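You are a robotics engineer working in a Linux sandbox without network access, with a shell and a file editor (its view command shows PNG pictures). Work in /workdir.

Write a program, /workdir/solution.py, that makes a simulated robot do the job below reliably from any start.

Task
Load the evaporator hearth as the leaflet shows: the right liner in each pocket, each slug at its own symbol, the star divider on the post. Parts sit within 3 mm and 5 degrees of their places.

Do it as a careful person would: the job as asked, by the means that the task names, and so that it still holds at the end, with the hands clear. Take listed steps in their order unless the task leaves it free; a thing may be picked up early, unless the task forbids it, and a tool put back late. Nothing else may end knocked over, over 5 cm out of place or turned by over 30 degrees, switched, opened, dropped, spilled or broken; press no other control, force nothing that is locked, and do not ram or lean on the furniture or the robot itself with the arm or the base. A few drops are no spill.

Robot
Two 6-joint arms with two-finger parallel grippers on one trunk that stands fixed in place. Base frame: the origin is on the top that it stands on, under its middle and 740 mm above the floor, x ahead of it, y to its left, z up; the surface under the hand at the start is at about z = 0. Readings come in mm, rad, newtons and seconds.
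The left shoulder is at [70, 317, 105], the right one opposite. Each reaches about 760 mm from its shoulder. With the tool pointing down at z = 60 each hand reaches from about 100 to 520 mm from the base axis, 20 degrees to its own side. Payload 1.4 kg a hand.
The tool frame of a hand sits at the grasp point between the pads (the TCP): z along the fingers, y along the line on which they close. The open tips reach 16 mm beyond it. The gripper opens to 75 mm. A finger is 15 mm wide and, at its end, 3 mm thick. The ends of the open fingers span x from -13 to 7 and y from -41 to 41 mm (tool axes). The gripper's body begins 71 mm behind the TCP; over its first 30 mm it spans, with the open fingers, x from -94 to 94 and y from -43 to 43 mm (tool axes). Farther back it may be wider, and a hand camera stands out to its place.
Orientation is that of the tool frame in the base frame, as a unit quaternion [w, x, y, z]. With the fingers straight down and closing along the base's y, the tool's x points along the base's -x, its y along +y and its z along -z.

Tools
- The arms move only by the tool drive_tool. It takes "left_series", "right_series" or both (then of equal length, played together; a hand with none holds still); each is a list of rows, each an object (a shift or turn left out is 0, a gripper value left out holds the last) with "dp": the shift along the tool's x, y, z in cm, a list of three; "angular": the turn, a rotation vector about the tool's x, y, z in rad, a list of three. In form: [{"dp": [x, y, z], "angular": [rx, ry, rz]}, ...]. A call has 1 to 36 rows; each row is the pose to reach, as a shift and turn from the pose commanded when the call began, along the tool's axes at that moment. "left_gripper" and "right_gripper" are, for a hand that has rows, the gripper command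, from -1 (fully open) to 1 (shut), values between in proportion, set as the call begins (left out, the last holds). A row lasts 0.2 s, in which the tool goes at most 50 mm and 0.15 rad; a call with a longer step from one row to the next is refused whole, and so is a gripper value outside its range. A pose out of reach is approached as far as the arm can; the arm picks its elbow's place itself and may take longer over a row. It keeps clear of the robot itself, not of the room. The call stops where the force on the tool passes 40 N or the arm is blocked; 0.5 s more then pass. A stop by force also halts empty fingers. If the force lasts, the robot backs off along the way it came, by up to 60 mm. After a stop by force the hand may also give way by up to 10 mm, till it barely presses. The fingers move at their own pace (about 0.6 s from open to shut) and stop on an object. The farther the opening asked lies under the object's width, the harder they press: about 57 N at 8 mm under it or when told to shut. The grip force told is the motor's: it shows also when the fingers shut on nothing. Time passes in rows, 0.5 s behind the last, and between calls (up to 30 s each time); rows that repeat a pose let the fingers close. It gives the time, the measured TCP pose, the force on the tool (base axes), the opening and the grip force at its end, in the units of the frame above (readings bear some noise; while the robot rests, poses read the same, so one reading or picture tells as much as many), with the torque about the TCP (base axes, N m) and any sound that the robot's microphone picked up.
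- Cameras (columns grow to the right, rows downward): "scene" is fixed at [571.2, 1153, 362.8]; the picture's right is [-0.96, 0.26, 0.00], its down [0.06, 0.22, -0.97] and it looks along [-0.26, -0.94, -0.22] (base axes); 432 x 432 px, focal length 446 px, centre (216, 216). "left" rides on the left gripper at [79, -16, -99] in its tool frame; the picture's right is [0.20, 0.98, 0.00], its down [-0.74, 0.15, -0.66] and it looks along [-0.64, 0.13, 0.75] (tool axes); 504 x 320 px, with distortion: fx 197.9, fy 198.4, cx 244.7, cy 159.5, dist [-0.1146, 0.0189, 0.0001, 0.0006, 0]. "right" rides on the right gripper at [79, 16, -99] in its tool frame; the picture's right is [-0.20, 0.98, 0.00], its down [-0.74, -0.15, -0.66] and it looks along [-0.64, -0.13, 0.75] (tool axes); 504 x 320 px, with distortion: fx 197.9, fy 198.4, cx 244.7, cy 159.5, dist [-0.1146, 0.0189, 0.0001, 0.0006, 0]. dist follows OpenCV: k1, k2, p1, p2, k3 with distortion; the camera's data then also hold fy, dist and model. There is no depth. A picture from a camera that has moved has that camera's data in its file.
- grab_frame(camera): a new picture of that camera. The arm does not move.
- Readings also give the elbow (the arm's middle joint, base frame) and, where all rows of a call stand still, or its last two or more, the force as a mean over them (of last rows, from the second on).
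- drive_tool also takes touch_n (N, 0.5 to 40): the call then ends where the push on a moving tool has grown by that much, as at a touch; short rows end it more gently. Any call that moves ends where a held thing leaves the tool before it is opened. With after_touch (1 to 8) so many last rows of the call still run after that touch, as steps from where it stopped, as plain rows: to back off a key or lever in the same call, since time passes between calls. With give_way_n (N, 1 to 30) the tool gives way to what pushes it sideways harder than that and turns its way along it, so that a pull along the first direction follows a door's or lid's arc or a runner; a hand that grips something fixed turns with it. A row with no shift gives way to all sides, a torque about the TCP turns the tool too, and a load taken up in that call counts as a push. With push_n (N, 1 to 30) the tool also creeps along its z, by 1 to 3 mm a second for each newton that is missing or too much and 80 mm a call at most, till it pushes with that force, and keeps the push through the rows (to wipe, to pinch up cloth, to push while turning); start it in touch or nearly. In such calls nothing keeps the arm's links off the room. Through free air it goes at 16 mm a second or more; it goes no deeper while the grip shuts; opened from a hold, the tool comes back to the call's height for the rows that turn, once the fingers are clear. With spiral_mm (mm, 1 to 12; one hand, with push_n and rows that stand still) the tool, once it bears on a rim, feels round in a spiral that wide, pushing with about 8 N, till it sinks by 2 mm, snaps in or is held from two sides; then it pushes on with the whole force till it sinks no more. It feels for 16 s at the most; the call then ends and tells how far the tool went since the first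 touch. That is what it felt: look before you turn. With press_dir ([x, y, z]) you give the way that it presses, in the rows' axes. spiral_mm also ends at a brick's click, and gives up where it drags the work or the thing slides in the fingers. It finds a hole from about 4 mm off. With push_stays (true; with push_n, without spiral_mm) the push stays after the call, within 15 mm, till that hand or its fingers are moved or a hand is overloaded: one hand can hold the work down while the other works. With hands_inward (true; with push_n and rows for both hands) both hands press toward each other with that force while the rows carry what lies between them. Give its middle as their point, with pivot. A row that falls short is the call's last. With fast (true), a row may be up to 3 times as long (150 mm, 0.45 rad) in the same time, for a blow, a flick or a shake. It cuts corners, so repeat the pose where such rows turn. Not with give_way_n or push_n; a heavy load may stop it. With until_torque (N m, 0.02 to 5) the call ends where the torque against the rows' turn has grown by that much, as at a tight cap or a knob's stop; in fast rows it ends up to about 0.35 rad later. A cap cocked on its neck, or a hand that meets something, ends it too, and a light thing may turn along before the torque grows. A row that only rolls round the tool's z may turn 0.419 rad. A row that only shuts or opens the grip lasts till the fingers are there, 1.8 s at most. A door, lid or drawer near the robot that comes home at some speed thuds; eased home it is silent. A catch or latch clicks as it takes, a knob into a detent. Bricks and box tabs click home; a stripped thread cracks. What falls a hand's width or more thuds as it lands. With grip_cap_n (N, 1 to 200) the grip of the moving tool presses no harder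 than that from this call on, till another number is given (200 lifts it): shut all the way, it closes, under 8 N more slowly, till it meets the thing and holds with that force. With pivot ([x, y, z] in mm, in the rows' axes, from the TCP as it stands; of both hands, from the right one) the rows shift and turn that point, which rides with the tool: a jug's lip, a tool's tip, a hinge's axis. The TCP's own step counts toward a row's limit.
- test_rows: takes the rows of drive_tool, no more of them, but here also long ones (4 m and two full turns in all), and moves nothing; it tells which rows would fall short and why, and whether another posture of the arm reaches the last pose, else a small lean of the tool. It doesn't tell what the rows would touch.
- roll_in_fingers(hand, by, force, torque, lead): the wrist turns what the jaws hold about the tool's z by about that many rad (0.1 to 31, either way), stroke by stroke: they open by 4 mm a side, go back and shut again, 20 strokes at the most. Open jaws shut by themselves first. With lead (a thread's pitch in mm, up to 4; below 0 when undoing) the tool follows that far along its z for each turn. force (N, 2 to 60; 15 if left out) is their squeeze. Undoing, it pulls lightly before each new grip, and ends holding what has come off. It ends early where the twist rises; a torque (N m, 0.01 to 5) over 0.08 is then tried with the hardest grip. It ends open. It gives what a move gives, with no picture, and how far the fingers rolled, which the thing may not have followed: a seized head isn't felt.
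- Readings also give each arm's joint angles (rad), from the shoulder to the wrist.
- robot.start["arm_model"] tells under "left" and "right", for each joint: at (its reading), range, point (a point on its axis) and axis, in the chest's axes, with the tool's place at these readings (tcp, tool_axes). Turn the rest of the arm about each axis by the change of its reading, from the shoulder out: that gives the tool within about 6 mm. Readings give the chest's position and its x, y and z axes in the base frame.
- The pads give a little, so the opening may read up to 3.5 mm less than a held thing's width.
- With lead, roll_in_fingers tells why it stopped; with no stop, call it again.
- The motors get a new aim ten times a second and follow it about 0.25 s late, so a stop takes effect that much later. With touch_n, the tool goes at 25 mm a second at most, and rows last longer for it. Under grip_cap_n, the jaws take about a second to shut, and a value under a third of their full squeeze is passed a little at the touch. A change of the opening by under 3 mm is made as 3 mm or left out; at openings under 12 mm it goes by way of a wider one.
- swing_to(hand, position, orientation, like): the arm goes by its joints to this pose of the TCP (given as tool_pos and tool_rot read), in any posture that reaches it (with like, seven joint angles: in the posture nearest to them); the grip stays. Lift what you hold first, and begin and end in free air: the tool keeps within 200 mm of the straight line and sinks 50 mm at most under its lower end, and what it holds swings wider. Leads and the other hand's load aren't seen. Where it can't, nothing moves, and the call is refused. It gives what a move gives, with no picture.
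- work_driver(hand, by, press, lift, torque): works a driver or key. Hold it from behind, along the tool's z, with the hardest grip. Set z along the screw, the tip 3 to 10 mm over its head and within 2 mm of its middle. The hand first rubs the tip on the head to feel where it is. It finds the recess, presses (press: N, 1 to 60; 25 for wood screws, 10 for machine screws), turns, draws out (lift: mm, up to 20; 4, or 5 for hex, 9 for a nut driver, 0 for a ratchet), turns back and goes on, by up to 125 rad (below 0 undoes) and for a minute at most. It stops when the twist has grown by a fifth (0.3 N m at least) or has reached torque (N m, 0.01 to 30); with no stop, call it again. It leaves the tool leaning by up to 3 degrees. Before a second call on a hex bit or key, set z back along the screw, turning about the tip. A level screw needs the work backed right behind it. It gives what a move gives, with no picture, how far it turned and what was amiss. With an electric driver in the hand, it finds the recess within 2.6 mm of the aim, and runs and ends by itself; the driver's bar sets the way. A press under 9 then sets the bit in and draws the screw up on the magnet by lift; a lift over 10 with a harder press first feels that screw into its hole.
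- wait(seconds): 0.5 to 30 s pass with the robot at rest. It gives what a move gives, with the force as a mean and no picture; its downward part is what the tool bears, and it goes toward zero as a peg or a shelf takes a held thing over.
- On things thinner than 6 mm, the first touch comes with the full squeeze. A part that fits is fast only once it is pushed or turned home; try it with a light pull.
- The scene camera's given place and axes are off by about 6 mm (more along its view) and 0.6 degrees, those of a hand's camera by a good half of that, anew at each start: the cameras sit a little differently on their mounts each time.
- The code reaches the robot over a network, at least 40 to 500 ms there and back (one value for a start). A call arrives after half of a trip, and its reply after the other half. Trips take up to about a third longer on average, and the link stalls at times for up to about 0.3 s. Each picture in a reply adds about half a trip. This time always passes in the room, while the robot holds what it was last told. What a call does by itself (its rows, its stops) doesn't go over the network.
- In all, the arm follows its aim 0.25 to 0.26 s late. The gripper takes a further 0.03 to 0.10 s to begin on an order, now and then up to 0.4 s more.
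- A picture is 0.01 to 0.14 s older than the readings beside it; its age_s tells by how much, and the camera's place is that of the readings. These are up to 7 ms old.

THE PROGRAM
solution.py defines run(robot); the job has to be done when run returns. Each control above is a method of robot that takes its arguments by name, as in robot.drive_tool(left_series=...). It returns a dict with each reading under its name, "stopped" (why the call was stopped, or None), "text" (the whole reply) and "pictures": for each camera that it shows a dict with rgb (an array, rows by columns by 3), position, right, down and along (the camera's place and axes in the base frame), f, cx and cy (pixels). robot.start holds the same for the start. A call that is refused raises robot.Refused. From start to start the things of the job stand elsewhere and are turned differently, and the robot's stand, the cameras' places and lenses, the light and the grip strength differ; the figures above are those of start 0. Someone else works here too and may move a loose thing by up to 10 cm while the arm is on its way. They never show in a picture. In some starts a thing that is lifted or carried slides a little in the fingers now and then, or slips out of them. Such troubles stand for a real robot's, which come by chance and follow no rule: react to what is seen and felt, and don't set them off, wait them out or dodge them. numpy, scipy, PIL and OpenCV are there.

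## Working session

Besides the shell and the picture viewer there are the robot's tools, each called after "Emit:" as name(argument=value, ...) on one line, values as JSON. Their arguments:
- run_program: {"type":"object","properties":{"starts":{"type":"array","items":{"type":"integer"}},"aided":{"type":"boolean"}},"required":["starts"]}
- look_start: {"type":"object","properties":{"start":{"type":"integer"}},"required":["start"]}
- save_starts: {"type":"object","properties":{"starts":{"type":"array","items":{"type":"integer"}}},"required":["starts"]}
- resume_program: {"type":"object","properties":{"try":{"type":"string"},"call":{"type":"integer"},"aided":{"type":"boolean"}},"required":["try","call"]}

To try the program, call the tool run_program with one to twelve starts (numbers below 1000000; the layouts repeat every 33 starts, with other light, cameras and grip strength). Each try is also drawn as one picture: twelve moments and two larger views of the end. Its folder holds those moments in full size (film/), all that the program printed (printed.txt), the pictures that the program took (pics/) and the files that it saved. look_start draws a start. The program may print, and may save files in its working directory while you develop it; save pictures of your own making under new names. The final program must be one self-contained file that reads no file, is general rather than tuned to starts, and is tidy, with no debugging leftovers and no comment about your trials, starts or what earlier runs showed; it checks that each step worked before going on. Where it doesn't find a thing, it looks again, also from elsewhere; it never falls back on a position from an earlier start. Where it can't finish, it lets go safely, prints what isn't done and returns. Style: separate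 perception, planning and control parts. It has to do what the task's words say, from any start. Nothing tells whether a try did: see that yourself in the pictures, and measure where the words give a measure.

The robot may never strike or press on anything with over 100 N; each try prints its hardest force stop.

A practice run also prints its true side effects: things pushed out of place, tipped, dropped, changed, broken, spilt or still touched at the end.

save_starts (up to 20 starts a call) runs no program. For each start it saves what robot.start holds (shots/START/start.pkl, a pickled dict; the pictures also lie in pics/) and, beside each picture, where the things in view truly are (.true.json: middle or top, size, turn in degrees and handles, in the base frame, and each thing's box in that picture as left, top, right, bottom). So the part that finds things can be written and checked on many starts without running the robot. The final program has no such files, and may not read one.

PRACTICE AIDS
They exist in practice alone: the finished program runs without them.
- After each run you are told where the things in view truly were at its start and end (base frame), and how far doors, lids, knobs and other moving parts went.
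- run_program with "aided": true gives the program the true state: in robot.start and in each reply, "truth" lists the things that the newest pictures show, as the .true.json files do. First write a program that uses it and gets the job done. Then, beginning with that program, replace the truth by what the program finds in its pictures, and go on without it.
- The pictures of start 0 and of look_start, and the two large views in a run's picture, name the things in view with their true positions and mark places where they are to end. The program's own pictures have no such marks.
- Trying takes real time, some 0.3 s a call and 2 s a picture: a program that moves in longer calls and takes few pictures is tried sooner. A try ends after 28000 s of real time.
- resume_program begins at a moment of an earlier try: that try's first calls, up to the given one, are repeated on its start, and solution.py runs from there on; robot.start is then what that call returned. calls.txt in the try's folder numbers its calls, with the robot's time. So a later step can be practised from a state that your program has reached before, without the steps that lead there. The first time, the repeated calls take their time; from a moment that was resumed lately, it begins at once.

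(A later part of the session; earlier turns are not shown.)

```bash
cd /workdir && wc -l src/* dev/* && cat src/00_head.py src/30_plan.py
```

```text
   162 src/00_head.py
   209 src/10_view.py
   103 src/15_plan_view.py
    72 src/20_hearth.py
    84 src/22_around.py
   246 src/24_parts.py
   414 src/30_plan.py
   212 src/40_arm.py
   208 src/50_scout.py
   281 src/60_job.py
    80 dev/base.py
     9 dev/bias.py
   118 dev/core.py
    20 dev/ds.py
    20 dev/ds2.py
    34 dev/e1.py
    62 dev/e2.py
    27 dev/e3.py
    42 dev/e4.py
    26 dev/e5.py
    42 dev/e6.py
    23 dev/e7.py
     9 dev/ed.py
    20 dev/f1.py
    57 dev/f2.py
    19 dev/fr.py
    23 dev/h.py
    30 dev/hb.py
    60 dev/kin.pkl
    75 dev/lib.py
    20 dev/m1.py
    62 dev/m2.py
    43 dev/m3.py
    36 dev/m4.py
    16 dev/mont.py
     3 dev/o.sh
    24 dev/p1.py
     9 dev/s.py
    12 dev/st.py
    26 dev/t1.py
    18 dev/t2.py
    26 dev/t3.py
    21 dev/t4.py
     5 dev/tr.py
    64 dev/trace.py
    12 dev/v.py
     2 dev/z.py
  3186 total
"""Loads the evaporator hearth: six liners, six slugs and the star divider.

The arm's readings are only good to some millimetres and degrees, so every pick and every
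placement is steered by the hand's camera, which sees fingers, part and target in one picture.
Lengths are in mm, angles in rad, poses are 4 x 4 matrices in the base frame.
"""

import contextlib
import functools
import itertools
from collections import Counter, defaultdict
from dataclasses import dataclass, field, replace

import cv2
import numpy as np
from scipy.spatial.transform import Rotation

# ======================================================================================
# The job and its things
# ======================================================================================

SYMBOLS = ("Au", "Ti", "Ge", "Al", "Cu", "SiO2")  # anticlockwise round the hearth
LINERS = ("graphite", "alumina", "molybdenum")
LEAFLET_STEPS = (  # (part, its place), in the leaflet's order
    ("graphite", "Al"), ("graphite", "Ti"), ("graphite", "SiO2"),
    ("alumina", "Ge"), ("molybdenum", "Cu"), ("molybdenum", "Au"),
    ("Ge", "Ge"), ("Ti", "Ti"), ("Au", "Au"),
    ("Al", "Al"), ("Cu", "Cu"), ("SiO2", "SiO2"),
    ("divider", "post"),
)

HEARTH_RADIUS, HEARTH_TOP = 88.0, 56.0
POCKET_RING, POCKET_RADIUS, POCKET_FLOOR = 52.0, 18.5, 41.0
LABEL_INNER, LABEL_OUTER, LABEL_WIDTH = 74.5, 86.5, 24.0
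POST_RADIUS, POST_TOP = 7.5, 72.0
WALL_DISTANCE = 438.0  # from the hearth's middle to the wall behind the bench
TRAY_SIZES = {"liner": (230.0, 160.0), "slug": (200.0, 140.0)}
TRAY_FLOOR, TRAY_RIM = 4.0, 12.0
LINER_BORE = 15.6
BLADE_REACH, BLADE_HEIGHT, BLADE_THICKNESS = 70.7, 18.0, 2.8
HUB_RADIUS, KNOB_RADIUS = 13.0, 10.0
LEAFLET_WIDTH, LEAFLET_DEPTH, LEAFLET_HEIGHT, LEAFLET_LEAN = 420.0, 193.0, 265.0, 0.47


@dataclass(frozen=True)
class Shape:
    """A kind of part. Its frame sits at the middle of its foot."""

    name: str
    radius: float  # where it is gripped
    height: float
    profile: tuple  # (radius, height) from the foot up
    seat: float  # height of its foot in the loaded hearth
    mouth: float  # height that its foot has to clear on the way there
    bite: float  # how far the fingertips reach below its top
    steepest: float  # the most that the hand may lean to it when seating it


LINER = Shape("liner", 19.0, 23.0, ((14.0, 0.0), (19.0, 16.0), (19.0, 23.0)),
              seat=POCKET_FLOOR, mouth=HEARTH_TOP, bite=8.0, steepest=0.68)
SLUG = Shape("slug", 15.0, 24.0, ((10.8, 0.0), (14.8, 16.0), (14.8, 23.0), (13.8, 24.0)),
             seat=POCKET_FLOOR + 4.0, mouth=POCKET_FLOOR + LINER.height, bite=8.0, steepest=0.58)
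DIVIDER = Shape("star", 12.0, 46.0, ((HUB_RADIUS, 0.0), (12.0, 46.0)),
                seat=HEARTH_TOP, mouth=POST_TOP, bite=13.0, steepest=0.42)


def shape_of(kind):
    return LINER if kind in (*LINERS, "liner") else SLUG if kind in (*SYMBOLS, "slug") else DIVIDER


class Trouble(Exception):
    """A step did not work."""


# ======================================================================================
# Geometry
# ======================================================================================

UP = np.array([0.0, 0.0, 1.0])
SIXTH = np.pi / 3


def turn(vector):
    return cv2.Rodrigues(np.asarray(vector, float))[0]


def turn_z(angle):
    return turn(angle * UP)


def turn_vector(axes):
    return Rotation.from_matrix(axes).as_rotvec()


def frame(axes, origin):
    pose = np.eye(4)
    pose[:3, :3], pose[:3, 3] = axes, origin
    return pose


def standing(place, yaw=0.0, height=0.0):
    """The pose of an upright thing."""
    return frame(turn_z(yaw), [place[0], place[1], height])


def shifted(pose, shift):
    return frame(pose[:3, :3], pose[:3, 3] + shift)


def inverse(pose):
    return frame(pose[:3, :3].T, -pose[:3, :3].T @ pose[:3, 3])


def carry(pose, points):
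    return np.asarray(points) @ pose[:3, :3].T + pose[:3, 3]


def unit(vectors):
    return vectors / (np.linalg.norm(vectors, axis=-1, keepdims=True) + 1e-12)


def direction(angle):
    return np.stack([np.cos(angle), np.sin(angle)], -1)


def wrap(angle, period=2 * np.pi):
    return (angle + period / 2) % period - period / 2


def yaw_of(pose):
    return np.arctan2(pose[1, 0] - pose[0, 1], pose[0, 0] + pose[1, 1])


def tilt_of(pose):
    return np.arccos(np.clip(pose[2, 2], -1.0, 1.0))


def upright(pose):
    return tilt_of(pose) < 0.2


def apart(one, other):
    """The distance between two poses, seen from above."""
    return np.linalg.norm(one[:2, 3] - other[:2, 3])


def grid(reach, step, first=(1.0, 0.0, 0.0), second=(0.0, 1.0, 0.0)):
    """Shifts that fill a square spanned by two directions."""
    steps = np.arange(-round(reach / step), round(reach / step) + 1) * step
    return np.array(list(itertools.product(steps, steps))) @ np.array([first, second])


def best_of(scored):
    """Of tuples that begin with a score, the one with the highest."""
    return max(scored, key=lambda entry: entry[0])


def pocket_place(symbol):
    """The middle of a pocket in the hearth's frame."""
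    return POCKET_RING * direction(SYMBOLS.index(symbol) * SIXTH)


# ======================================================================================
# Planning
# ======================================================================================

JOINTS = [0, 1, 3, 4, 5, 6]  # the readings that belong to real joints
FULL_OPENING = 75.0
GAPE, NARROW_GAPE = 20.0, 10.0  # how much wider than a part the fingers open, off and on the hearth
GRIP_POINT = np.array([0.0, 0.0, 15.0])  # the middle of the fingertips
HOVER = 42.0  # height over a grasp or a release at which the first close look is taken
TRAVEL_HEIGHT = 120.0


@dataclass(eq=False)
class Part:
    kind: str  # its shape's name as long as it isn't recognised
    pose: np.ndarray

    @property
    def shape(self):
        return shape_of(self.kind)

    @property
    def known(self):
        return self.kind != self.shape.name

    @property
    def place(self):
        return middle_of(self.shape, self.pose)[:2]

    @property
    def drum(self):
        """An upright drum (x, y, radius, top) that holds its body."""
        return (*self.place, self.shape.radius + 3 * np.sin(tilt_of(self.pose)), carry(self.pose, body_of(self.shape))[:, 2].max())


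@dataclass
class Seat:
    """A place where a part can be set down."""

    holder: str  # "hearth" or a tray's name
    pose: np.ndarray  # the part's pose in the holder's frame
    depth: float  # from the mouth down to the seat


def final_seat(kind, place):
    shape = shape_of(kind)
    return Seat("hearth", standing(pocket_place(place) if place in SYMBOLS else (0, 0), SIXTH / 2, shape.seat), shape.mouth - shape.seat)


@dataclass
class Bench:
    """What is known of the things on the bench."""

    holders: dict = field(default_factory=dict)  # the poses of the hearth and the trays
    leaflet: np.ndarray = None
    loose: list = field(default_factory=list)  # parts that have been seen outside their places
    hints: dict = field(default_factory=lambda: defaultdict(list))  # for a shape, where to look for it, best last
    upset: set = field(default_factory=set)  # the shapes of which a part may have fallen over
    loaded: list = field(default_factory=list)  # the leaflet's steps that are done

    @property
    def hearth(self):
        return self.holders.get("hearth")

    def pose_of(self, seat):
        return self.holders[seat.holder] @ seat.pose

    def outside(self, holder, place):
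        """How far a place lies outside a holder's edge."""
        local = carry(inverse(self.holders[holder]), [*place[:2], 0.0])[:2]
        if holder == "hearth":
            return np.linalg.norm(local) - HEARTH_RADIUS
        return np.max(np.abs(local) - np.array(TRAY_SIZES[holder]) / 2)

    def holder_near(self, place):
        return min(self.holders, key=lambda holder: self.outside(holder, place))

    def floor_at(self, place):
        holder = self.holder_near(place)
        return 0.0 if self.outside(holder, place) > 0 else HEARTH_TOP if holder == "hearth" else TRAY_FLOOR

    def shift(self, holder, pose):
        """Gives a holder a new pose, and with it the parts on and by it."""
        for part in self.loose:
            if self.holder_near(part.pose[:3, 3]) == holder:
                part.pose = pose @ inverse(self.holders[holder]) @ part.pose
        self.holders[holder] = pose

    def miss(self, shape, place):
        """Notes that a part has to be looked for near a place."""
        self.hints[shape].append(place)
        self.upset.add(shape)

    def forget(self, part):
        self.loose.remove(part)
        if part.known:
            self.miss(part.shape, part.place)

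    def note(self, shape, parts):
        """Replaces the loose parts of a shape; of several at one place, the first counts."""
        kept = []
        for part in parts:
            if all(np.linalg.norm(part.place - other.place) > 1.7 * shape.radius for other in kept):
                kept.append(part)
        self.loose = [part for part in self.loose if part.shape is not shape] + kept

    def on_hearth(self, part):
        return self.outside("hearth", part.place) < 0

    def astray(self, shape):
        """The liners or slugs that lie fallen over or wrongly on the hearth."""
        return [part for part in self.loose if part.shape is shape is not DIVIDER and (self.on_hearth(part) or not upright(part.pose))]

    def pending(self):
        return [step for step in LEAFLET_STEPS if step not in self.loaded]

    def on_top(self):
        """The steps done whose parts aren't covered by others."""
        return [(kind, place) for kind, place in self.loaded if kind not in LINERS or (place, place) not in self.loaded]

    def stock(self, shape):
        """The kinds of a shape that are known to stand loose."""
        return Counter(part.kind for part in self.loose if part.shape is shape and part.known)

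    def wanted(self, shape):
        """The kinds of a shape that are still to be loaded."""
        return Counter(kind for kind, _ in self.pending() if shape_of(kind) is shape)


class Chain:
    """The kinematics of one arm."""

    def __init__(self, model, chest):
        self.rest = np.array(model["at"])[JOINTS]
        self.low, self.high = np.array(model["range"])[JOINTS].T
        self.points = np.array(model["point"])[JOINTS] + chest
        self.axes = unit(np.array(model["axis"])[JOINTS])
        self.tool = frame(turn(turn_vector(np.array(model["tool_axes"]).T)), np.array(model["tcp"]) + chest)
        self.foot = self.points[0, :2]

    def bearing(self, place):
        return np.arctan2(place[1] - self.foot[1], place[0] - self.foot[0])

    def links(self, joints):
        """The tool's pose, and a point on and the direction of each joint's axis."""
        pose, points, axes = np.eye(4), [], []
        for point, axis, angle in zip(self.points, self.axes, joints - self.rest):
            points.append(carry(pose, point))
            axes.append(pose[:3, :3] @ axis)
            rotation = turn(axis * angle)
            pose = pose @ frame(rotation, point - rotation @ point)
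        return pose @ self.tool, np.array(points), np.array(axes)

    def pose(self, joints):
        return self.links(joints)[0]

    def step(self, joints, start, goal):
        """The change of the joints that takes the tool from one pose to another nearby."""
        pose, points, axes = self.links(joints)
        slope = np.r_[np.cross(axes, pose[:3, 3] - points).T, 200 * axes.T]
        miss = np.r_[goal[:3, 3] - start[:3, 3], 200 * turn_vector(goal[:3, :3] @ start[:3, :3].T)]
        return np.linalg.solve(slope.T @ slope + 10 * np.eye(6), slope.T @ miss)

    def leeway(self, joints):
        """How far the joints are from their limits and the elbow from being stretched."""
        return min(np.min(joints - self.low), np.min(self.high - joints), (joints[2] - 0.35) / 3)

    def solve(self, goal):
        """The joint angles for a pose, elbow up; None if it is out of reach."""
        wrist = carry(goal, [-44, 0, -165])
        if np.linalg.norm(wrist[:2] - self.foot) > 600:
            return None
        swing = self.bearing(wrist) - self.bearing(self.points[3])
        joints = np.array([self.rest[0] + self.axes[0, 2] * swing, 0.4, 1.5, 1.0, np.pi / 2, 0.0])
        for _ in range(25):
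            change = self.step(joints, self.pose(joints), goal)
            joints += change / max(1.0, np.abs(change).max() / 0.5)
            if np.abs(change).max() < 1e-4:
                exact = np.linalg.norm(self.pose(joints)[:3, 3] - goal[:3, 3]) < 0.2
                return joints if exact and self.leeway(joints) > 0 else None
        return None

    def balls(self, joints, opening):
        """Three sets of balls (x, y, z, radius): they cover the hand, the forearm and the upper arm with its foot."""
        pose, points, _ = self.links(joints)
        finger = np.array([[2, 1.5, 11, 4], [-4, 1.5, 11, 4], [0, 3, 0, 6], [-11, 3, 0, 6], [-3, 6, -16, 10],
                           [-20, 4, -16, 10], [-18, 8, -40, 24], [-10, 8, -60, 22], [-55, 4, -64, 24]])
        finger = finger + [0, opening / 2, 0, 0]
        body = [[x, y, -86, 30] for x in (-20, -70) for y in (-28, 28)]
        hand = np.vstack([finger, finger * [1, -1, 1, 1], body, [[-44, 0, -135, 38], [30, 0, -112, 18]],
                          [[86, y, -106, 26] for y in (-16, 16)]])
        hand[:, :3] = carry(pose, hand[:, :3])
        wrist = carry(pose, [-44, 0, -165])
        forearm = [np.r_[points[3] + share * (points[2] - points[3]), 48] for share in np.linspace(0, 1, 6)]
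        upper_arm = [np.r_[points[1] + share * (points[2] - points[1]), 38] for share in np.linspace(0, 1, 9)]
        plate = [[*(self.foot + (0, y)), 11, 64] for y in np.linspace(-52, 52, 5)]
        return (hand, np.vstack([np.r_[wrist + 1.4 * (points[4] - wrist), 44], *forearm]),
                np.vstack([plate, [[*self.foot, z, 42] for z in (55, 90)], upper_arm]))


def hand_axes(heading, tilt):
    """Fingers down and closing level, then leant by tilt so that they point along the heading."""
    return turn_z(heading) @ turn([0.0, -tilt, 0.0]) @ np.diag([-1.0, 1.0, -1.0])


def over_foot(arm, bearing, radius, height, tilt):
    """A pose in the arm's plane."""
    return frame(hand_axes(bearing, tilt), [*(arm.chain.foot + radius * direction(bearing)), height])


def parking_pose(arm):
    return over_foot(arm, 1.5 * arm.side, 250, 200, 0.5)


def gap_to_drum(balls, x, y, radius, top):
    outside = np.c_[np.linalg.norm(balls[:, :2] - (x, y), axis=1) - radius, balls[:, 2] - top]
    distance = np.linalg.norm(np.maximum(outside, 0), axis=1) + np.minimum(outside.max(1), 0)
    return np.min(distance - balls[:, 3])


def gap_to_rod(balls, start, end, radius):
    along = np.subtract(end, start)
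    share = np.clip((balls[:, :3] - start) @ along / (along @ along), 0, 1)
    return np.min(np.linalg.norm(balls[:, :3] - start - share[:, None] * along, axis=1) - balls[:, 3]) - radius


def gap_between(balls, others):
    return np.min(np.linalg.norm(balls[:, None, :3] - others[:, :3], axis=2) - balls[:, 3:] - others[:, 3])


def gap_to_leaflet(balls, leaflet):
    """The stand is taken a little larger than it is, as its pose is known only roughly."""
    x, y, z = carry(inverse(leaflet), balls[:, :3]).T
    front = z * np.sin(LEAFLET_LEAN) - (y + LEAFLET_DEPTH / 2 + 10) * np.cos(LEAFLET_LEAN)
    section = np.max([front, y - LEAFLET_DEPTH / 2, z - LEAFLET_HEIGHT], axis=0)
    outside = np.c_[np.abs(x) - LEAFLET_WIDTH / 2 - 25, section]
    return np.min(np.linalg.norm(np.maximum(outside, 0), axis=1) + np.minimum(outside.max(1), 0) - balls[:, 3])


def crowding(arm, bench, joints, opening):
    """0 where a posture keeps a comfortable distance from everything, 1 or more where it touches."""
    read = arm.chain.pose(joints)
    hand, forearm, upper_arm = arm.chain.balls(joints, opening)
    own_gap = gap_between(hand, upper_arm)  # the robot judges this one by its readings
    hand[:, :3] = carry(arm.as_true(read) @ inverse(read), hand[:, :3])
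    bare = whole = np.vstack([hand, forearm])
    if arm.load and arm.load.shape is DIVIDER:
        tips = moved(arm.as_true(read) @ arm.load.pose, ring(BLADE_REACH - 8, 9.0, count=12))
        load = np.c_[tips[:, :3], np.full(12, 10.0)]
        whole, own_gap = np.vstack([bare, load]), min(own_gap, gap_between(load, upper_arm))
    gaps = [(arm.chain.leeway(joints), 0.1),
            (np.min(bare[:, 2] - bare[:, 3]), 2),
            (gap_to_drum(whole, 0, 0, 55, 75), 20),
            (gap_to_rod(whole, (0, 0, 90), (-130, 0, 600), 36), 20),
            (own_gap - 6, 16),
            (gap_between(whole, arm.neighbour), 40)]
    if bench.hearth is not None:
        for radius, top in ((HEARTH_RADIUS, HEARTH_TOP), (POCKET_RING + LINER.radius, POST_TOP - 4)):
            gaps.append((gap_to_drum(bare[bare[:, 3] > 8], *bench.hearth[:2, 3], radius, top), 6))
        gaps.append((np.min(carry(inverse(bench.hearth), bare[:, :3])[:, 0] - bare[:, 3]) + WALL_DISTANCE, 30))
    if bench.leaflet is not None:
        gaps.append((gap_to_leaflet(whole, bench.leaflet), 35))
    for part in bench.loose:
        gaps.append((gap_to_drum(hand, *part.drum), 6))
        if part.shape is DIVIDER:
            gaps.append((gap_to_drum(hand, *part.place, BLADE_REACH, part.pose[2, 3] + BLADE_HEIGHT), 6))
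    return max(0.0, *(1 - gap / comfortable for gap, comfortable in gaps))


def cheapest(options, extra):
    """Of options (cost, value), the value whose cost and extra cost are least together, and that sum."""
    best = (None, np.inf)
    for cost, value in sorted(options, key=lambda option: option[0]):
        if cost >= best[1]:
            break
        best = min(best, (value, cost + extra(value)), key=lambda option: option[1])
    return best


def strain(arm, bench, pose, opening, heights=(0.0, HOVER)):
    """The cost of being at a pose and over it: it grows near other things and near the end of the reach."""
    worst = 0.0
    for height in heights:
        joints = arm.joints_for(shifted(pose, height * UP))
        worst = np.inf if joints is None else max(worst, crowding(arm, bench, joints, opening))
        if worst >= 1:
            return np.inf
    return worst + 4 * worst ** 3


def plan_view(arm, bench, target, distance, aside=0.0):
    """A free pose from which the camera looks down on a point, clear of the fingers; None if there is none."""
    in_tool = arm.mount[:3, 3] + distance * unit(np.array([-0.27, 0.05, 0.96]))
    options = []
    for tilt, roll in itertools.product(np.arange(0.0, 0.9, 0.1), np.arange(-1.5, 1.6, 0.3)):
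        axes = hand_axes(arm.chain.bearing(target) + roll, tilt)
        pose = frame(axes, target - axes @ in_tool)
        options.append((tilt + 0.6 * abs(roll - aside), shifted(pose, max(0.0, TRAVEL_HEIGHT - pose[2, 3]) * UP)))
    return cheapest(options, lambda pose: strain(arm, bench, pose, FULL_OPENING, (0.0,)))[0]


def plan_lookout(bench, holder, count):
    """Where to look for a part after so many looks in vain: in a tray, on the way to the hearth, all round."""
    tray, hearth = bench.holders[holder][:2, 3], bench.hearth[:2, 3]
    middle = (tray + hearth) / 2
    places = [tray, tray, middle, hearth, *(middle + 270 * direction(np.arange(6) * SIXTH))]
    return places[count % len(places)]


def roll_of(arm, pose):
    """How far the hand is turned out of the arm's plane."""
    return wrap(np.arctan2(-pose[0, 1], pose[1, 1]) - arm.chain.bearing(pose[:3, 3]))


def plan_release(arm, bench, shape, held, seat):
    """The pose in its seat's frame in which a held part is set down most easily (or None), and its cost.

    In a tray, a liner or slug may be let go aslant where the hand can't turn it upright.
    """
    count = 6 if shape is DIVIDER else 24
    lean = np.arctan2(held[0, 2], -held[2, 2])
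    slants = [0.0] if shape is DIVIDER or seat.holder == "hearth" else -np.sign(lean) * np.arange(0, abs(lean) + 0.01, 0.12)
    options = []
    for yaw, slant in itertools.product(np.arange(count) * 2 * np.pi / count, slants):
        axes = turn_z(yaw) @ turn(slant * held[1, :3])
        pose = grounded(shape, frame(axes, -shape.height / 2 * axes[:, 2]), 0.0)
        tool = bench.pose_of(seat) @ pose @ inverse(held)
        if tool[2, 2] < -0.55 and abs(roll_of(arm, tool)) < 2.1:
            options.append((0.3 * abs(roll_of(arm, tool)) + 4 * abs(slant), (pose, tool)))
    choice, cost = cheapest(options, lambda option: strain(arm, bench, option[1], 2 * shape.radius + NARROW_GAPE))
    return choice and choice[0], cost


def plan_opening(bench, part):
    return 2 * part.shape.radius + (NARROW_GAPE if bench.on_hearth(part) else GAPE)


def plan_grasp(arm, bench, part, seat):
    """The tool's pose in the part's frame that serves best to pick it and to seat it (or None), and its cost."""
    shape = part.shape
    others = replace(bench, loose=[other for other in bench.loose if other is not part])
    floor = shape.mouth if bench.on_hearth(part) else bench.floor_at(part.place)
    options = []
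    for tilt, roll in itertools.product(np.arange(-0.45, shape.steepest if seat.holder == "hearth" else 1.0, 0.05), np.arange(-1.8, 1.9, 0.3)):
        axes = hand_axes(arm.chain.bearing(part.place) + roll, tilt)
        tips = carry(part.pose, (shape.height - shape.bite + 4) * UP) - 4 * UP
        tips[2] = max(tips[2], floor + 3 + 7 * abs(tilt))
        if abs(axes[:, 1] @ part.pose[:3, 2]) < 0.17:
            options.append((1.5 * abs(tilt - 0.1) + 0.3 * abs(roll), frame(axes, tips - axes @ GRIP_POINT)))
    release_costs = {}

    def extra(pose):
        cost = strain(arm, others, pose, plan_opening(bench, part))
        held = inverse(pose) @ part.pose
        lean = round(np.arctan2(held[0, 2], held[2, 2]), 2)
        if cost < np.inf and lean not in release_costs:
            release_costs[lean] = plan_release(arm, others, shape, held, seat)[1]
        return cost + release_costs.get(lean, 0.0)

    pose, cost = cheapest(options, extra)
    return None if pose is None else inverse(part.pose) @ pose, cost


def plan_rests(arm, bench, part):
    """For each tray, a free spot for a part at an easy distance from an arm."""
    radius = BLADE_REACH if part.shape is DIVIDER else part.shape.radius + GAPE
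    rests = []
    for tray in filter(bench.holders.__contains__, TRAY_SIZES):
        options = []
        for spot in grid(80, 10):
            seat = Seat(tray, standing(spot, 0.0, TRAY_FLOOR), TRAY_RIM - TRAY_FLOOR)
            place = bench.pose_of(seat)[:2, 3]
            room = min((np.linalg.norm(place - other.place) - other.shape.radius for other in bench.loose if other is not part), default=100)
            if room > radius and bench.outside(tray, place) < 1 - radius:
                options.append((min(room, 100) - np.linalg.norm(spot) - 0.8 * abs(np.linalg.norm(place - arm.chain.foot) - 300), seat))
        rests += [best_of(options)[1]] if options else []
    return rests


def plan_path(arm, bench, goal):
    """Joint angles that lead up, round the arm's foot and down to a pose; None if there is no free way."""
    def polar(pose):
        return np.array([np.linalg.norm(pose[:2, 3] - arm.chain.foot), pose[2, 3], arm.chain.bearing(pose[:3, 3]),
                         roll_of(arm, pose), np.arctan2(-pose[2, 0], -pose[2, 2])])

    def joints_at(radius, height, bearing, roll, tilt):
        for give in np.arange(0.0, 0.5, 0.07):
            axes = turn_z(bearing) @ turn([0, -give, 0]) @ hand_axes(roll, tilt)
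            joints = arm.joints_for(frame(axes, [*(arm.chain.foot + radius * direction(bearing)), height]))
            if joints is not None and arm.chain.leeway(joints) > 0.04:
                return joints
        return None

    ends = np.array([polar(arm.pose), polar(goal)])
    ends[:, 1] = np.maximum(ends[:, 1], TRAVEL_HEIGHT + (20 if arm.load and arm.load.shape is DIVIDER else 0))
    count = 3 + int(apart(arm.pose, goal) / 45 + abs(ends[1, 3] - ends[0, 3]) / 0.4)
    last = arm.joints_for(goal)
    best = (None, 0.85)
    bulges = ((0, 0), (60, 0), (-60, 0), (0, 50), (120, 0), (-120, 0), (60, 60), (-100, 60))
    for bulge, stagger in itertools.product(bulges, (0.0, 0.8)):  # staggered, the arm swings while it is drawn in
        shares = np.linspace(0, 1, int(count * (1 + stagger)))
        early = np.array([1, 0, 0, 0, 1]) == (ends[1, 0] < ends[0, 0])
        stations = ends[0] + (ends[1] - ends[0]) * np.clip(shares[:, None] * (1 + stagger) - stagger * ~early, 0, 1)
        stations[:, :2] += np.outer(np.sin(np.pi * shares), bulge)
        path = [joints_at(*station) for station in stations] + [last]
        if all(joints is not None for joints in path):
            crowd = max(crowding(arm, bench, joints, arm.opening) for joints in path[1:-1])
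            if crowd < best[1] - 0.05:
                best = (path, crowd)
            if crowd < 0.2:
                break
    return best[0]
```

```bash
cd /workdir && cat src/40_arm.py
```

```text
# ======================================================================================
# Control: one arm
# ======================================================================================

FRICTION = np.radians([0.39, 1.05, 0.69, 0.45, 0.55, 0.47])  # how far each joint stops short of its aim
FRICTION_GROWTH = np.radians([0.03, 0.31, -0.08, -0.06, 0.0, 0.0])  # for each 100 mm of reach beyond 300
DROOP = np.radians([0.03, 0.2, 0.15, 0.06, 0.0, 0.0])
MEMORY = np.array([0.54, 0.61, 0.9, 0.9, 0.3, 0.45])  # share of an unusual lag that lasts into a short move onward
SLACK = np.array([0.69, 0.17, -0.1, -0.3, 0.3, 0.0])  # share of the friction that a short move back doesn't meet
SLUGGISHNESS = np.array([0.0, 0.0, 0.0, 0.8, 0.5, 0.5])  # rows by which the wrist trails the other joints
LONGEST_ROW, FAST, SLOW, CREEP = 42.0, 32.0, 6.0, 1.5  # mm a row


def stride(start, end):
    """The length of a step between two poses, with a turn counted as the robot's limits count it."""
    step = inverse(start) @ end
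    return max(np.linalg.norm(step[:3, 3]), 320 * np.linalg.norm(turn_vector(step[:3, :3])))


@dataclass
class Lesson:
    """What a picture has shown of the readings' error."""

    read: np.ndarray  # the tool's pose as it was read then
    lean: np.ndarray  # turn from the read to the true tool, in the axes of the arm's plane
    rise: float  # the true tool's height over the read one
    doubt: np.ndarray  # of the rise and of the lean's level parts

    def distance(self, pose):
        """The error changes less with the tool's height than with its place over the bench."""
        return stride(self.read, shifted(pose, 0.6 * (self.read[2, 3] - pose[2, 3]) * UP))


class Arm:
    """Moves one arm, making up for its joints' friction and for the error of its readings."""

    def __init__(self, robot, hand):
        self.robot, self.hand, self.side = robot, hand, 1 if hand == "left" else -1
        self.chain = Chain(robot.start["arm_model"][hand], np.array(robot.start["chest position"]))
        self.reply = robot.start
        self.aim = self.joints  # the joint angles last commanded
        self.lessons = []
        self.lesson = Lesson(self.read_pose, np.zeros(3), 0.0, FULL_DOUBT)  # the one in use
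        self.mount = nominal_mount(self.side)
        self.balance = np.ones(3)
        self.load = None  # the part in the fingers, with its pose in the tool frame
        self.neighbour = None  # balls that cover the other arm where it parks

    def reading(self, name):
        return np.array(self.reply[f"{self.hand}_{name}"], float)

    @property
    def joints(self):
        return self.reading("joint angles")[JOINTS]

    @property
    def opening(self):
        return float(self.reading("opening"))

    @property
    def read_pose(self):
        return frame(Rotation.from_quat(np.roll(self.reading("tool_rot"), -1)).as_matrix(), self.reading("tool_pos"))

    def lean_at(self, pose):
        return turn(turn_z(self.chain.bearing(pose[:3, 3])) @ self.lesson.lean)

    def as_true(self, read):
        return frame(self.lean_at(read) @ read[:3, :3], read[:3, 3] + self.lesson.rise * UP)

    def as_read(self, pose):
        return frame(self.lean_at(pose).T @ pose[:3, :3], pose[:3, 3] - self.lesson.rise * UP)

    @property
    def pose(self):
        """Where the tool is believed to be."""
        return self.as_true(self.read_pose)

    @property
    def doubt(self):
        """The farther the tool is from where a lesson was learnt, the less that lesson tells."""
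        growth = (self.lesson.distance(self.read_pose) + 10) * np.array([0.03, 1e-4, 1e-4])
        return np.minimum(np.hypot(self.lesson.doubt, growth), FULL_DOUBT)

    def believe(self, thought, pose, doubt):
        """Takes on the height and attitude that a picture has shown the tool to have, not those thought."""
        read = self.as_read(thought)
        lean = turn_z(-self.chain.bearing(read[:3, 3])) @ turn_vector(pose[:3, :3] @ read[:3, :3].T)
        self.lesson = Lesson(read, lean, pose[2, 3] - read[2, 3], doubt)
        self.lessons.append(self.lesson)

    def recall(self, pose):
        """Takes up the lesson that was learnt nearest to a pose."""
        self.lesson = min(self.lessons, key=lambda lesson: lesson.distance(pose), default=self.lesson)

    def joints_for(self, pose):
        return self.chain.solve(self.as_read(pose))

    def picture(self):
        return self.robot.grab_frame(camera=self.hand)["pictures"][self.hand]

    def view(self, picture=None, read=None):
        """A new picture, or an earlier one with the pose read then, with the hand masked out."""
        tool = self.pose if read is None else self.as_true(read)
        view = View(picture or self.picture(), tool @ self.mount, self.balance)
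        hide_hand(view, tool, self.side, self.opening)
        return view

    def calibrate(self, pictures):
        """Learns the camera's place and colour cast from pictures taken with open fingers."""
        mounts = [find_mount(picture, self.side, FULL_OPENING) for picture in pictures]
        mounts = [mount for mount in mounts if mount is not None]
        if not mounts:
            raise Trouble(f"the {self.hand} camera doesn't show its fingers")
        self.mount = min(mounts, key=lambda mount: np.abs(np.array(mounts) - mount).sum())
        self.balance = find_balance(pictures)

    def call(self, control, **arguments):
        try:
            self.reply = getattr(self.robot, control)(**arguments)
        except self.robot.Refused as refusal:
            raise Trouble(f"the {self.hand} arm refused a move: {refusal}") from refusal
        if self.reply["stopped"]:
            self.aim = self.joints
            raise Trouble(f"the {self.hand} arm was stopped: {self.reply['stopped']}")

    def reset(self, joints):
        """Commands a nearby posture outright, not as a step, so that the aim is known exactly."""
        joints = np.clip(joints, self.chain.low + 0.03, self.chain.high - 0.03)
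        pose = self.chain.pose(joints)
        quaternion = np.roll(Rotation.from_matrix(pose[:3, :3]).as_quat(), 1)
        self.call("swing_to", hand=self.hand, position=pose[:3, 3].tolist(), orientation=quaternion.tolist(),
                  like=np.insert(joints, 2, 0.0).tolist())
        self.aim = joints

    def send(self, aims, **options):
        """Drives through a list of joint angles, one for each row, or more rows where a step is too long for one."""
        stops = [self.aim]
        for aim in aims:
            count = 1 + int(stride(self.chain.pose(stops[-1]), self.chain.pose(aim)) / LONGEST_ROW)
            stops.extend(np.linspace(stops[-1], aim, count + 1)[1:])
        for first in range(1, len(stops), 36):
            batch = stops[first:first + 36]
            start = inverse(self.chain.pose(self.aim))
            steps = [start @ self.chain.pose(aim) for aim in batch]
            rows = [{"dp": (step[:3, 3] / 10).tolist(), "angular": turn_vector(step[:3, :3]).tolist()} for step in steps]
            self.call("drive_tool", **{f"{self.hand}_series": rows}, **options)
            self.aim = batch[-1]
            if "out of reach" in self.reply["text"]:
                reached = np.argmin([stride(self.read_pose, self.chain.pose(stop)) for stop in stops])
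                self.reset(stops[max(reached - 2, 0)])
                raise Trouble(f"the {self.hand} arm is at the end of its reach")

    def lead_for(self, lead, move, joints):
        """How far the aim has to be ahead of the joints at the end of a move that began with a given lead."""
        reach = np.linalg.norm(self.chain.links(joints)[1][3, :2] - self.chain.foot)
        sliding = np.sign(move) * (FRICTION + FRICTION_GROWTH * (reach / 100 - 3)) - DROOP
        starting = np.where(lead * move > 0, MEMORY * (lead - sliding), -SLACK * sliding)
        return np.where(np.abs(move) > 1e-6, sliding + starting * np.exp(-np.abs(move) / 0.016), lead)

    def follow(self, waypoints, pace, rest=3):
        """Moves the joints through waypoints, easing in and out, with each aim ahead by the joint's friction."""
        corners = np.array([self.joints, *waypoints])
        fine = np.vstack([corners[:1], *(np.linspace(a, b, 7)[1:] for a, b in zip(corners, corners[1:]))])
        poses = [self.chain.pose(joints) for joints in fine]
        way = np.cumsum([0.0, *map(stride, poses, poses[1:])])
        count = int(np.ceil(way[-1] / pace)) + 2
        speed = np.minimum(np.minimum(np.arange(1, count + 1), np.arange(count, 0, -1)), 3.0)
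        marks = np.r_[0.0, np.cumsum(speed)] / speed.sum() * way[-1]
        track = np.stack([np.interp(marks, way, column) for column in fine.T], axis=1)
        lead = first_lead = self.aim - self.joints
        move = np.zeros(6)  # of each joint since it last turned back
        aims = []
        for last, here, coming in zip(track, track[1:], [*track[2:], track[-1]]):
            back = move * (here - last) < 0
            first_lead, move = np.where(back, lead, first_lead), np.where(back, 0.0, move) + here - last
            wanted = self.lead_for(first_lead, move, here)
            lead = wanted if way[-1] < 40 or pace <= SLOW else lead + np.clip(wanted - lead, -0.012, 0.012)
            aims.append(np.clip(here + lead + SLUGGISHNESS * (coming - here), self.chain.low + 0.01, self.chain.high - 0.01))
        self.send(aims + aims[-1:] * rest)

    def nudge(self, goal):
        """Moves the tool toward a nearby pose; joints that would barely turn are left alone."""
        change = self.chain.step(self.joints, self.read_pose, self.as_read(goal))
        self.follow([self.joints + change * (np.abs(change) > 0.0008)], SLOW, rest=1)

    def settle(self, goal, tolerance):
        """Corrects the joints until the readings put the tool at a nearby pose."""
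        for _ in range(4):
            miss = inverse(self.pose) @ goal
            if np.linalg.norm(miss[:3, 3]) < tolerance and np.linalg.norm(turn_vector(miss[:3, :3])) < 0.02:
                break
            self.nudge(goal)

    def line(self, goal, pace, rest=3):
        """Moves the tool straight to a pose."""
        start = self.pose
        swing = turn_vector(goal[:3, :3] @ start[:3, :3].T)
        shift = goal[:3, 3] - start[:3, 3]
        shares = np.linspace(0, 1, 2 + int(np.linalg.norm(shift) / 20))[1:]
        waypoints = [self.joints_for(frame(turn(s * swing) @ start[:3, :3], start[:3, 3] + s * shift)) for s in shares]
        if any(joints is None for joints in waypoints):
            raise Trouble(f"the {self.hand} arm can't reach along a straight line")
        self.follow(waypoints, pace, rest)

    def holds(self, shape):
        return -5 < self.opening - 2 * shape.radius < 2

    def grip(self, opening, rows=3, **options):
        options[f"{self.hand}_gripper"] = float(np.clip(1 - 2 * opening / FULL_OPENING, -1, 1))
        self.send([self.aim] * rows, **options)
```

```bash
cd /workdir && cat src/50_scout.py
```

```text
# ======================================================================================
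# Control: looking
# ======================================================================================

ASIDES = (0.0, 0.6, -0.6)  # rolls of the hand that give a look from elsewhere
SCAN_REACH = 220.0


class Scout:
    """Takes one arm's camera about and keeps what is known of the bench up to date."""

    def __init__(self, arm, bench):
        self.arm, self.bench = arm, bench
        self.parked = False
        self.sweeps = 0

    def travel(self, goal):
        arm = self.arm
        if self.parked:
            self.draw_in(over_foot(arm, 0.0, 190, 200, 0.4))
        arm.recall(goal)
        path = plan_path(arm, self.bench, goal)
        if path is None:
            raise Trouble(f"the {arm.hand} arm has no free way")
        arm.follow(path, FAST)
        if stride(arm.pose, goal) > 25:
            raise Trouble(f"the {arm.hand} arm was held up on its way")

    def draw_in(self, goal):
        """Goes up and then close round the arm's foot, where nothing stands, to a pose there."""
        arm = self.arm
        poses = [shifted(arm.pose, max(0.0, TRAVEL_HEIGHT - arm.pose[2, 3]) * UP),
                 over_foot(arm, arm.chain.bearing(arm.pose[:3, 3]), 190, goal[2, 3], 0.4), goal]
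        self.parked = False
        arm.follow([joints for joints in map(arm.joints_for, poses) if joints is not None], FAST)

    def park(self):
        if not self.parked:
            self.draw_in(parking_pose(self.arm))
            self.parked = True

    def look_at(self, target, distance, aside=0.0):
        pose = plan_view(self.arm, self.bench, target, distance, aside)
        if pose is None:
            raise Trouble(f"the {self.arm.hand} camera can't be brought over {np.round(target[:2])}")
        self.travel(pose)
        if not self.arm.load:
            self.arm.grip(FULL_OPENING, 1)
        return self.arm.view()

    def survey(self):
        """Looks over the whole bench, each time from another height, for what isn't known yet."""
        arm, bench = self.arm, self.bench
        height, offset = ((220, 0.0), (260, 0.3), (200, -0.25))[self.sweeps % 3]
        arm.grip(FULL_OPENING, 1)
        shots = []
        for bearing in (0.8, 0.2, -0.4, -1.05):
            self.draw_in(over_foot(arm, arm.side * (bearing + offset), 185, height, 0.36))
            shots.append((arm.picture(), arm.read_pose))
        self.sweeps += 1
        if not arm.lessons:
            arm.calibrate([picture for picture, _ in shots])
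        middle = arm.chain.foot + (250, -100 * arm.side)
        hearth = bench.hearth
        if hearth is None:
            score, hearth, shot = best_of((*spot_hearth(arm.view(*shot), middle, 420), shot) for shot in shots)
            hearth = fix_hearth(arm, arm.view(*shot), hearth, (), 25.0) if score > 0.1 else None
            if hearth is None:
                raise Trouble("the hearth isn't in sight")
        views = [arm.view(*shot) for shot in shots]
        if bench.leaflet is None:
            bench.leaflet = find_leaflet(views, hearth)
        for name in TRAY_SIZES:
            if name not in bench.holders:
                others = [bench.holders[other] for other in TRAY_SIZES if other in bench.holders]
                score, tray = best_of(spot_tray(view, name, middle, 460, others) for view in views)
                P("    tray", name, round(score, 2), tray[:2, 3])
                if score > 0.3:
                    bench.holders[name] = tray
        if bench.wanted(DIVIDER) != bench.stock(DIVIDER):
            away = [(*hearth[:2, 3], 150), (0, 0, 120), (*arm.chain.foot * (1, -1), 120)]
            away += [(*holder[:2, 3], 110) for holder in bench.holders.values()]
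            for view in views:
                hide_leaflet(view, bench.leaflet)
            stars = sorted((spot_divider(view, middle, 560, 0.0, away) for view in views), key=lambda found: found[0])
            P("    star", [(round(float(score), 2), *pose[:2, 3].astype(int).tolist()) for score, pose in stars])
            bench.hints[DIVIDER] = [pose[:2, 3] for score, pose in stars if score > 0.4]
            bench.note(DIVIDER, [Part(DIVIDER.name, standing(place)) for place in bench.hints[DIVIDER][-1:]])
        if bench.hearth is None:
            self.read_hearth(hearth)

    def read_hearth(self, rough):
        """Learns the hearth's exact pose and which pocket bears which symbol."""
        for aside in ASIDES:
            view = self.look_at(carry(rough, HEARTH_TOP * UP), 230, aside)
            hearth = fix_hearth(self.arm, view, rough, (), 25.0)
            hearth = None if hearth is None else read_labels(view, hearth)
            if hearth is not None:
                self.bench.holders["hearth"] = hearth
                return
        raise Trouble("the hearth's labels can't be read")

    def fix(self, view, holder, slack):
        """Finds the hearth or a tray again in a picture; tells whether it is there."""
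        bench = self.bench
        if holder == "hearth":
            pose = fix_hearth(self.arm, view, bench.hearth, bench.loaded, slack)
        else:
            drums = [(*bench.hearth[:2, 3], HEARTH_RADIUS + 10, HEARTH_TOP), *(part.drum for part in bench.loose)]
            pose = fix_tray(self.arm, view, holder, bench.holders[holder], drums, slack)
        if pose is not None:
            bench.shift(holder, pose)
        return pose is not None

    def scan(self, shape, place, distance, aside):
        """Looks down on a place and notes the parts of one shape that are in sight."""
        arm, bench = self.arm, self.bench
        view = self.look_at(np.r_[place, 20.0], distance, aside)
        holder = bench.holder_near(place)
        outside = bench.outside(holder, place)
        if outside < 100 and not self.fix(view, holder, 35.0) and holder == shape.name and outside < 0:
            del bench.holders[holder]
            raise Trouble(f"the {holder} tray isn't where it was")
        if shape is DIVIDER:
            pose = fix_divider(arm, view, standing(place, 0.0, bench.floor_at(place)), 200.0)
            bench.note(shape, [] if pose is None else [Part("divider", pose)])
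        else:
            self.note_cups(view, shape, place)

    def note_cups(self, view, shape, place):
        """Notes the liners or slugs that a picture shows round a place; fallen ones too where the stock isn't right."""
        bench = self.bench
        hide_hearth(view, bench.hearth)
        hide_leaflet(view, bench.leaflet)

        def spot(fallen):
            poses = spot_cups(view, shape, place, SCAN_REACH, lambda spot: min(bench.floor_at(spot), TRAY_FLOOR), fallen)
            return [Part(kind_of(view, shape, pose) or shape.name, pose) for pose in poses]

        def in_sight(part):
            return np.linalg.norm(part.place - place) < 0.7 * SCAN_REACH and view.colours(carry(part.pose, body_of(shape))[None])[1].all()

        unseen = [part for part in bench.loose if part.shape is shape and not in_sight(part)]
        bench.note(shape, sorted(spot(False) + unseen, key=lambda part: not part.known))
        if bench.stock(shape) != bench.wanted(shape):
            surplus = bench.stock(shape) - bench.wanted(shape)
            sure = [part for part in bench.loose if part.shape is shape and part.known and part.kind not in surplus]
            bench.note(shape, sure + spot(True))
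        P("    stock", [(part.kind, *part.place.astype(int).tolist(), *([] if upright(part.pose) else ["FALLEN"])) for part in bench.loose if part.shape is shape], "" if bench.stock(shape) == bench.wanted(shape) else "ODD")

    def locate(self, part, slack):
        """Takes a close look at a part and updates its pose; tells whether it is there."""
        view, bench, shape = self.arm.view(), self.bench, part.shape
        if shape is DIVIDER:
            pose = fix_divider(self.arm, view, part.pose, 200.0 if slack > 10 else slack)
            part.pose = part.pose if pose is None else pose
            return pose is not None
        holder = bench.holder_near(part.place)
        if not self.fix(view, holder, slack) and bench.outside(holder, part.place) < 0:
            return False
        if bench.on_hearth(part):
            return True
        fits = [fix_cup(view, shape, part.pose, slack / 2)]
        if slack > 10 and (shape in bench.upset or not upright(part.pose)):
            floor = bench.floor_at(part.place)
            fits += [fix_cup(view, shape, standing(part.place, 0.0, floor), slack), fix_fallen(view, shape, middle_of(shape, part.pose), floor)]
        likeness, pose = next(fit for fit in fits if fit[0] > best_of(fits)[0] - 0.04)
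        P("    cup", [round(float(fit[0]), 2) for fit in fits], (pose - part.pose)[:2, 3], round(tilt_of(pose), 2))
        if likeness < (0.33 if slack > 10 and upright(pose) else 0.23):
            return False
        part.pose = pose
        return True

    def locate_seat(self, seat, slack):
        """Takes a close look at the held part and at the place where it is to go."""
        arm, load = self.arm, self.arm.load
        view = arm.view()
        pose = fix_held(view, load.shape, arm.pose, arm.pose @ load.pose)
        if not arm.holds(load.shape) or (pose is None and seat.holder == "hearth"):
            raise Trouble(f"the {load.kind} isn't in the fingers as it was")
        if pose is not None:
            load.pose = inverse(arm.pose) @ pose
        hide_part(view, load.shape, arm.pose @ load.pose)
        if not self.fix(view, seat.holder, slack):
            raise Trouble(f"the place for the {load.kind} isn't seen")

    def inspect(self, steps):
        """From over the hearth, looks whether the parts of some steps sit in their places, else whether they lie on it."""
        bench = self.bench
        views, doubtful = [], steps
        for aside in (None, *ASIDES[::-1]):
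            if doubtful:
                view = self.arm.view() if aside is None else self.look_at(carry(bench.hearth, HEARTH_TOP * UP), 180, aside)
                if self.fix(view, "hearth", 6.0 if aside is None else 20.0):
                    view.pose = inverse(bench.hearth) @ view.pose
                    views.append(view)
                    doubtful = [step for step in doubtful if not is_seated(views, step[0], final_seat(*step).pose)]
        bench.loaded = [step for step in LEAFLET_STEPS if step in bench.loaded + steps and step not in doubtful]
        for step in doubtful:
            kind, shape, own = step[0], shape_of(step[0]), final_seat(*step).pose
            seats = [own, *(final_seat(*other).pose for other in bench.pending() if shape_of(other[0]) is shape and other not in doubtful)]
            pose = find_astray(views, kind, seats) if views and shape is not DIVIDER else None
            if pose is own:
                bench.loaded.append(step)
            elif pose is not None:
                bench.loose.append(Part(kind, bench.hearth @ pose))
```

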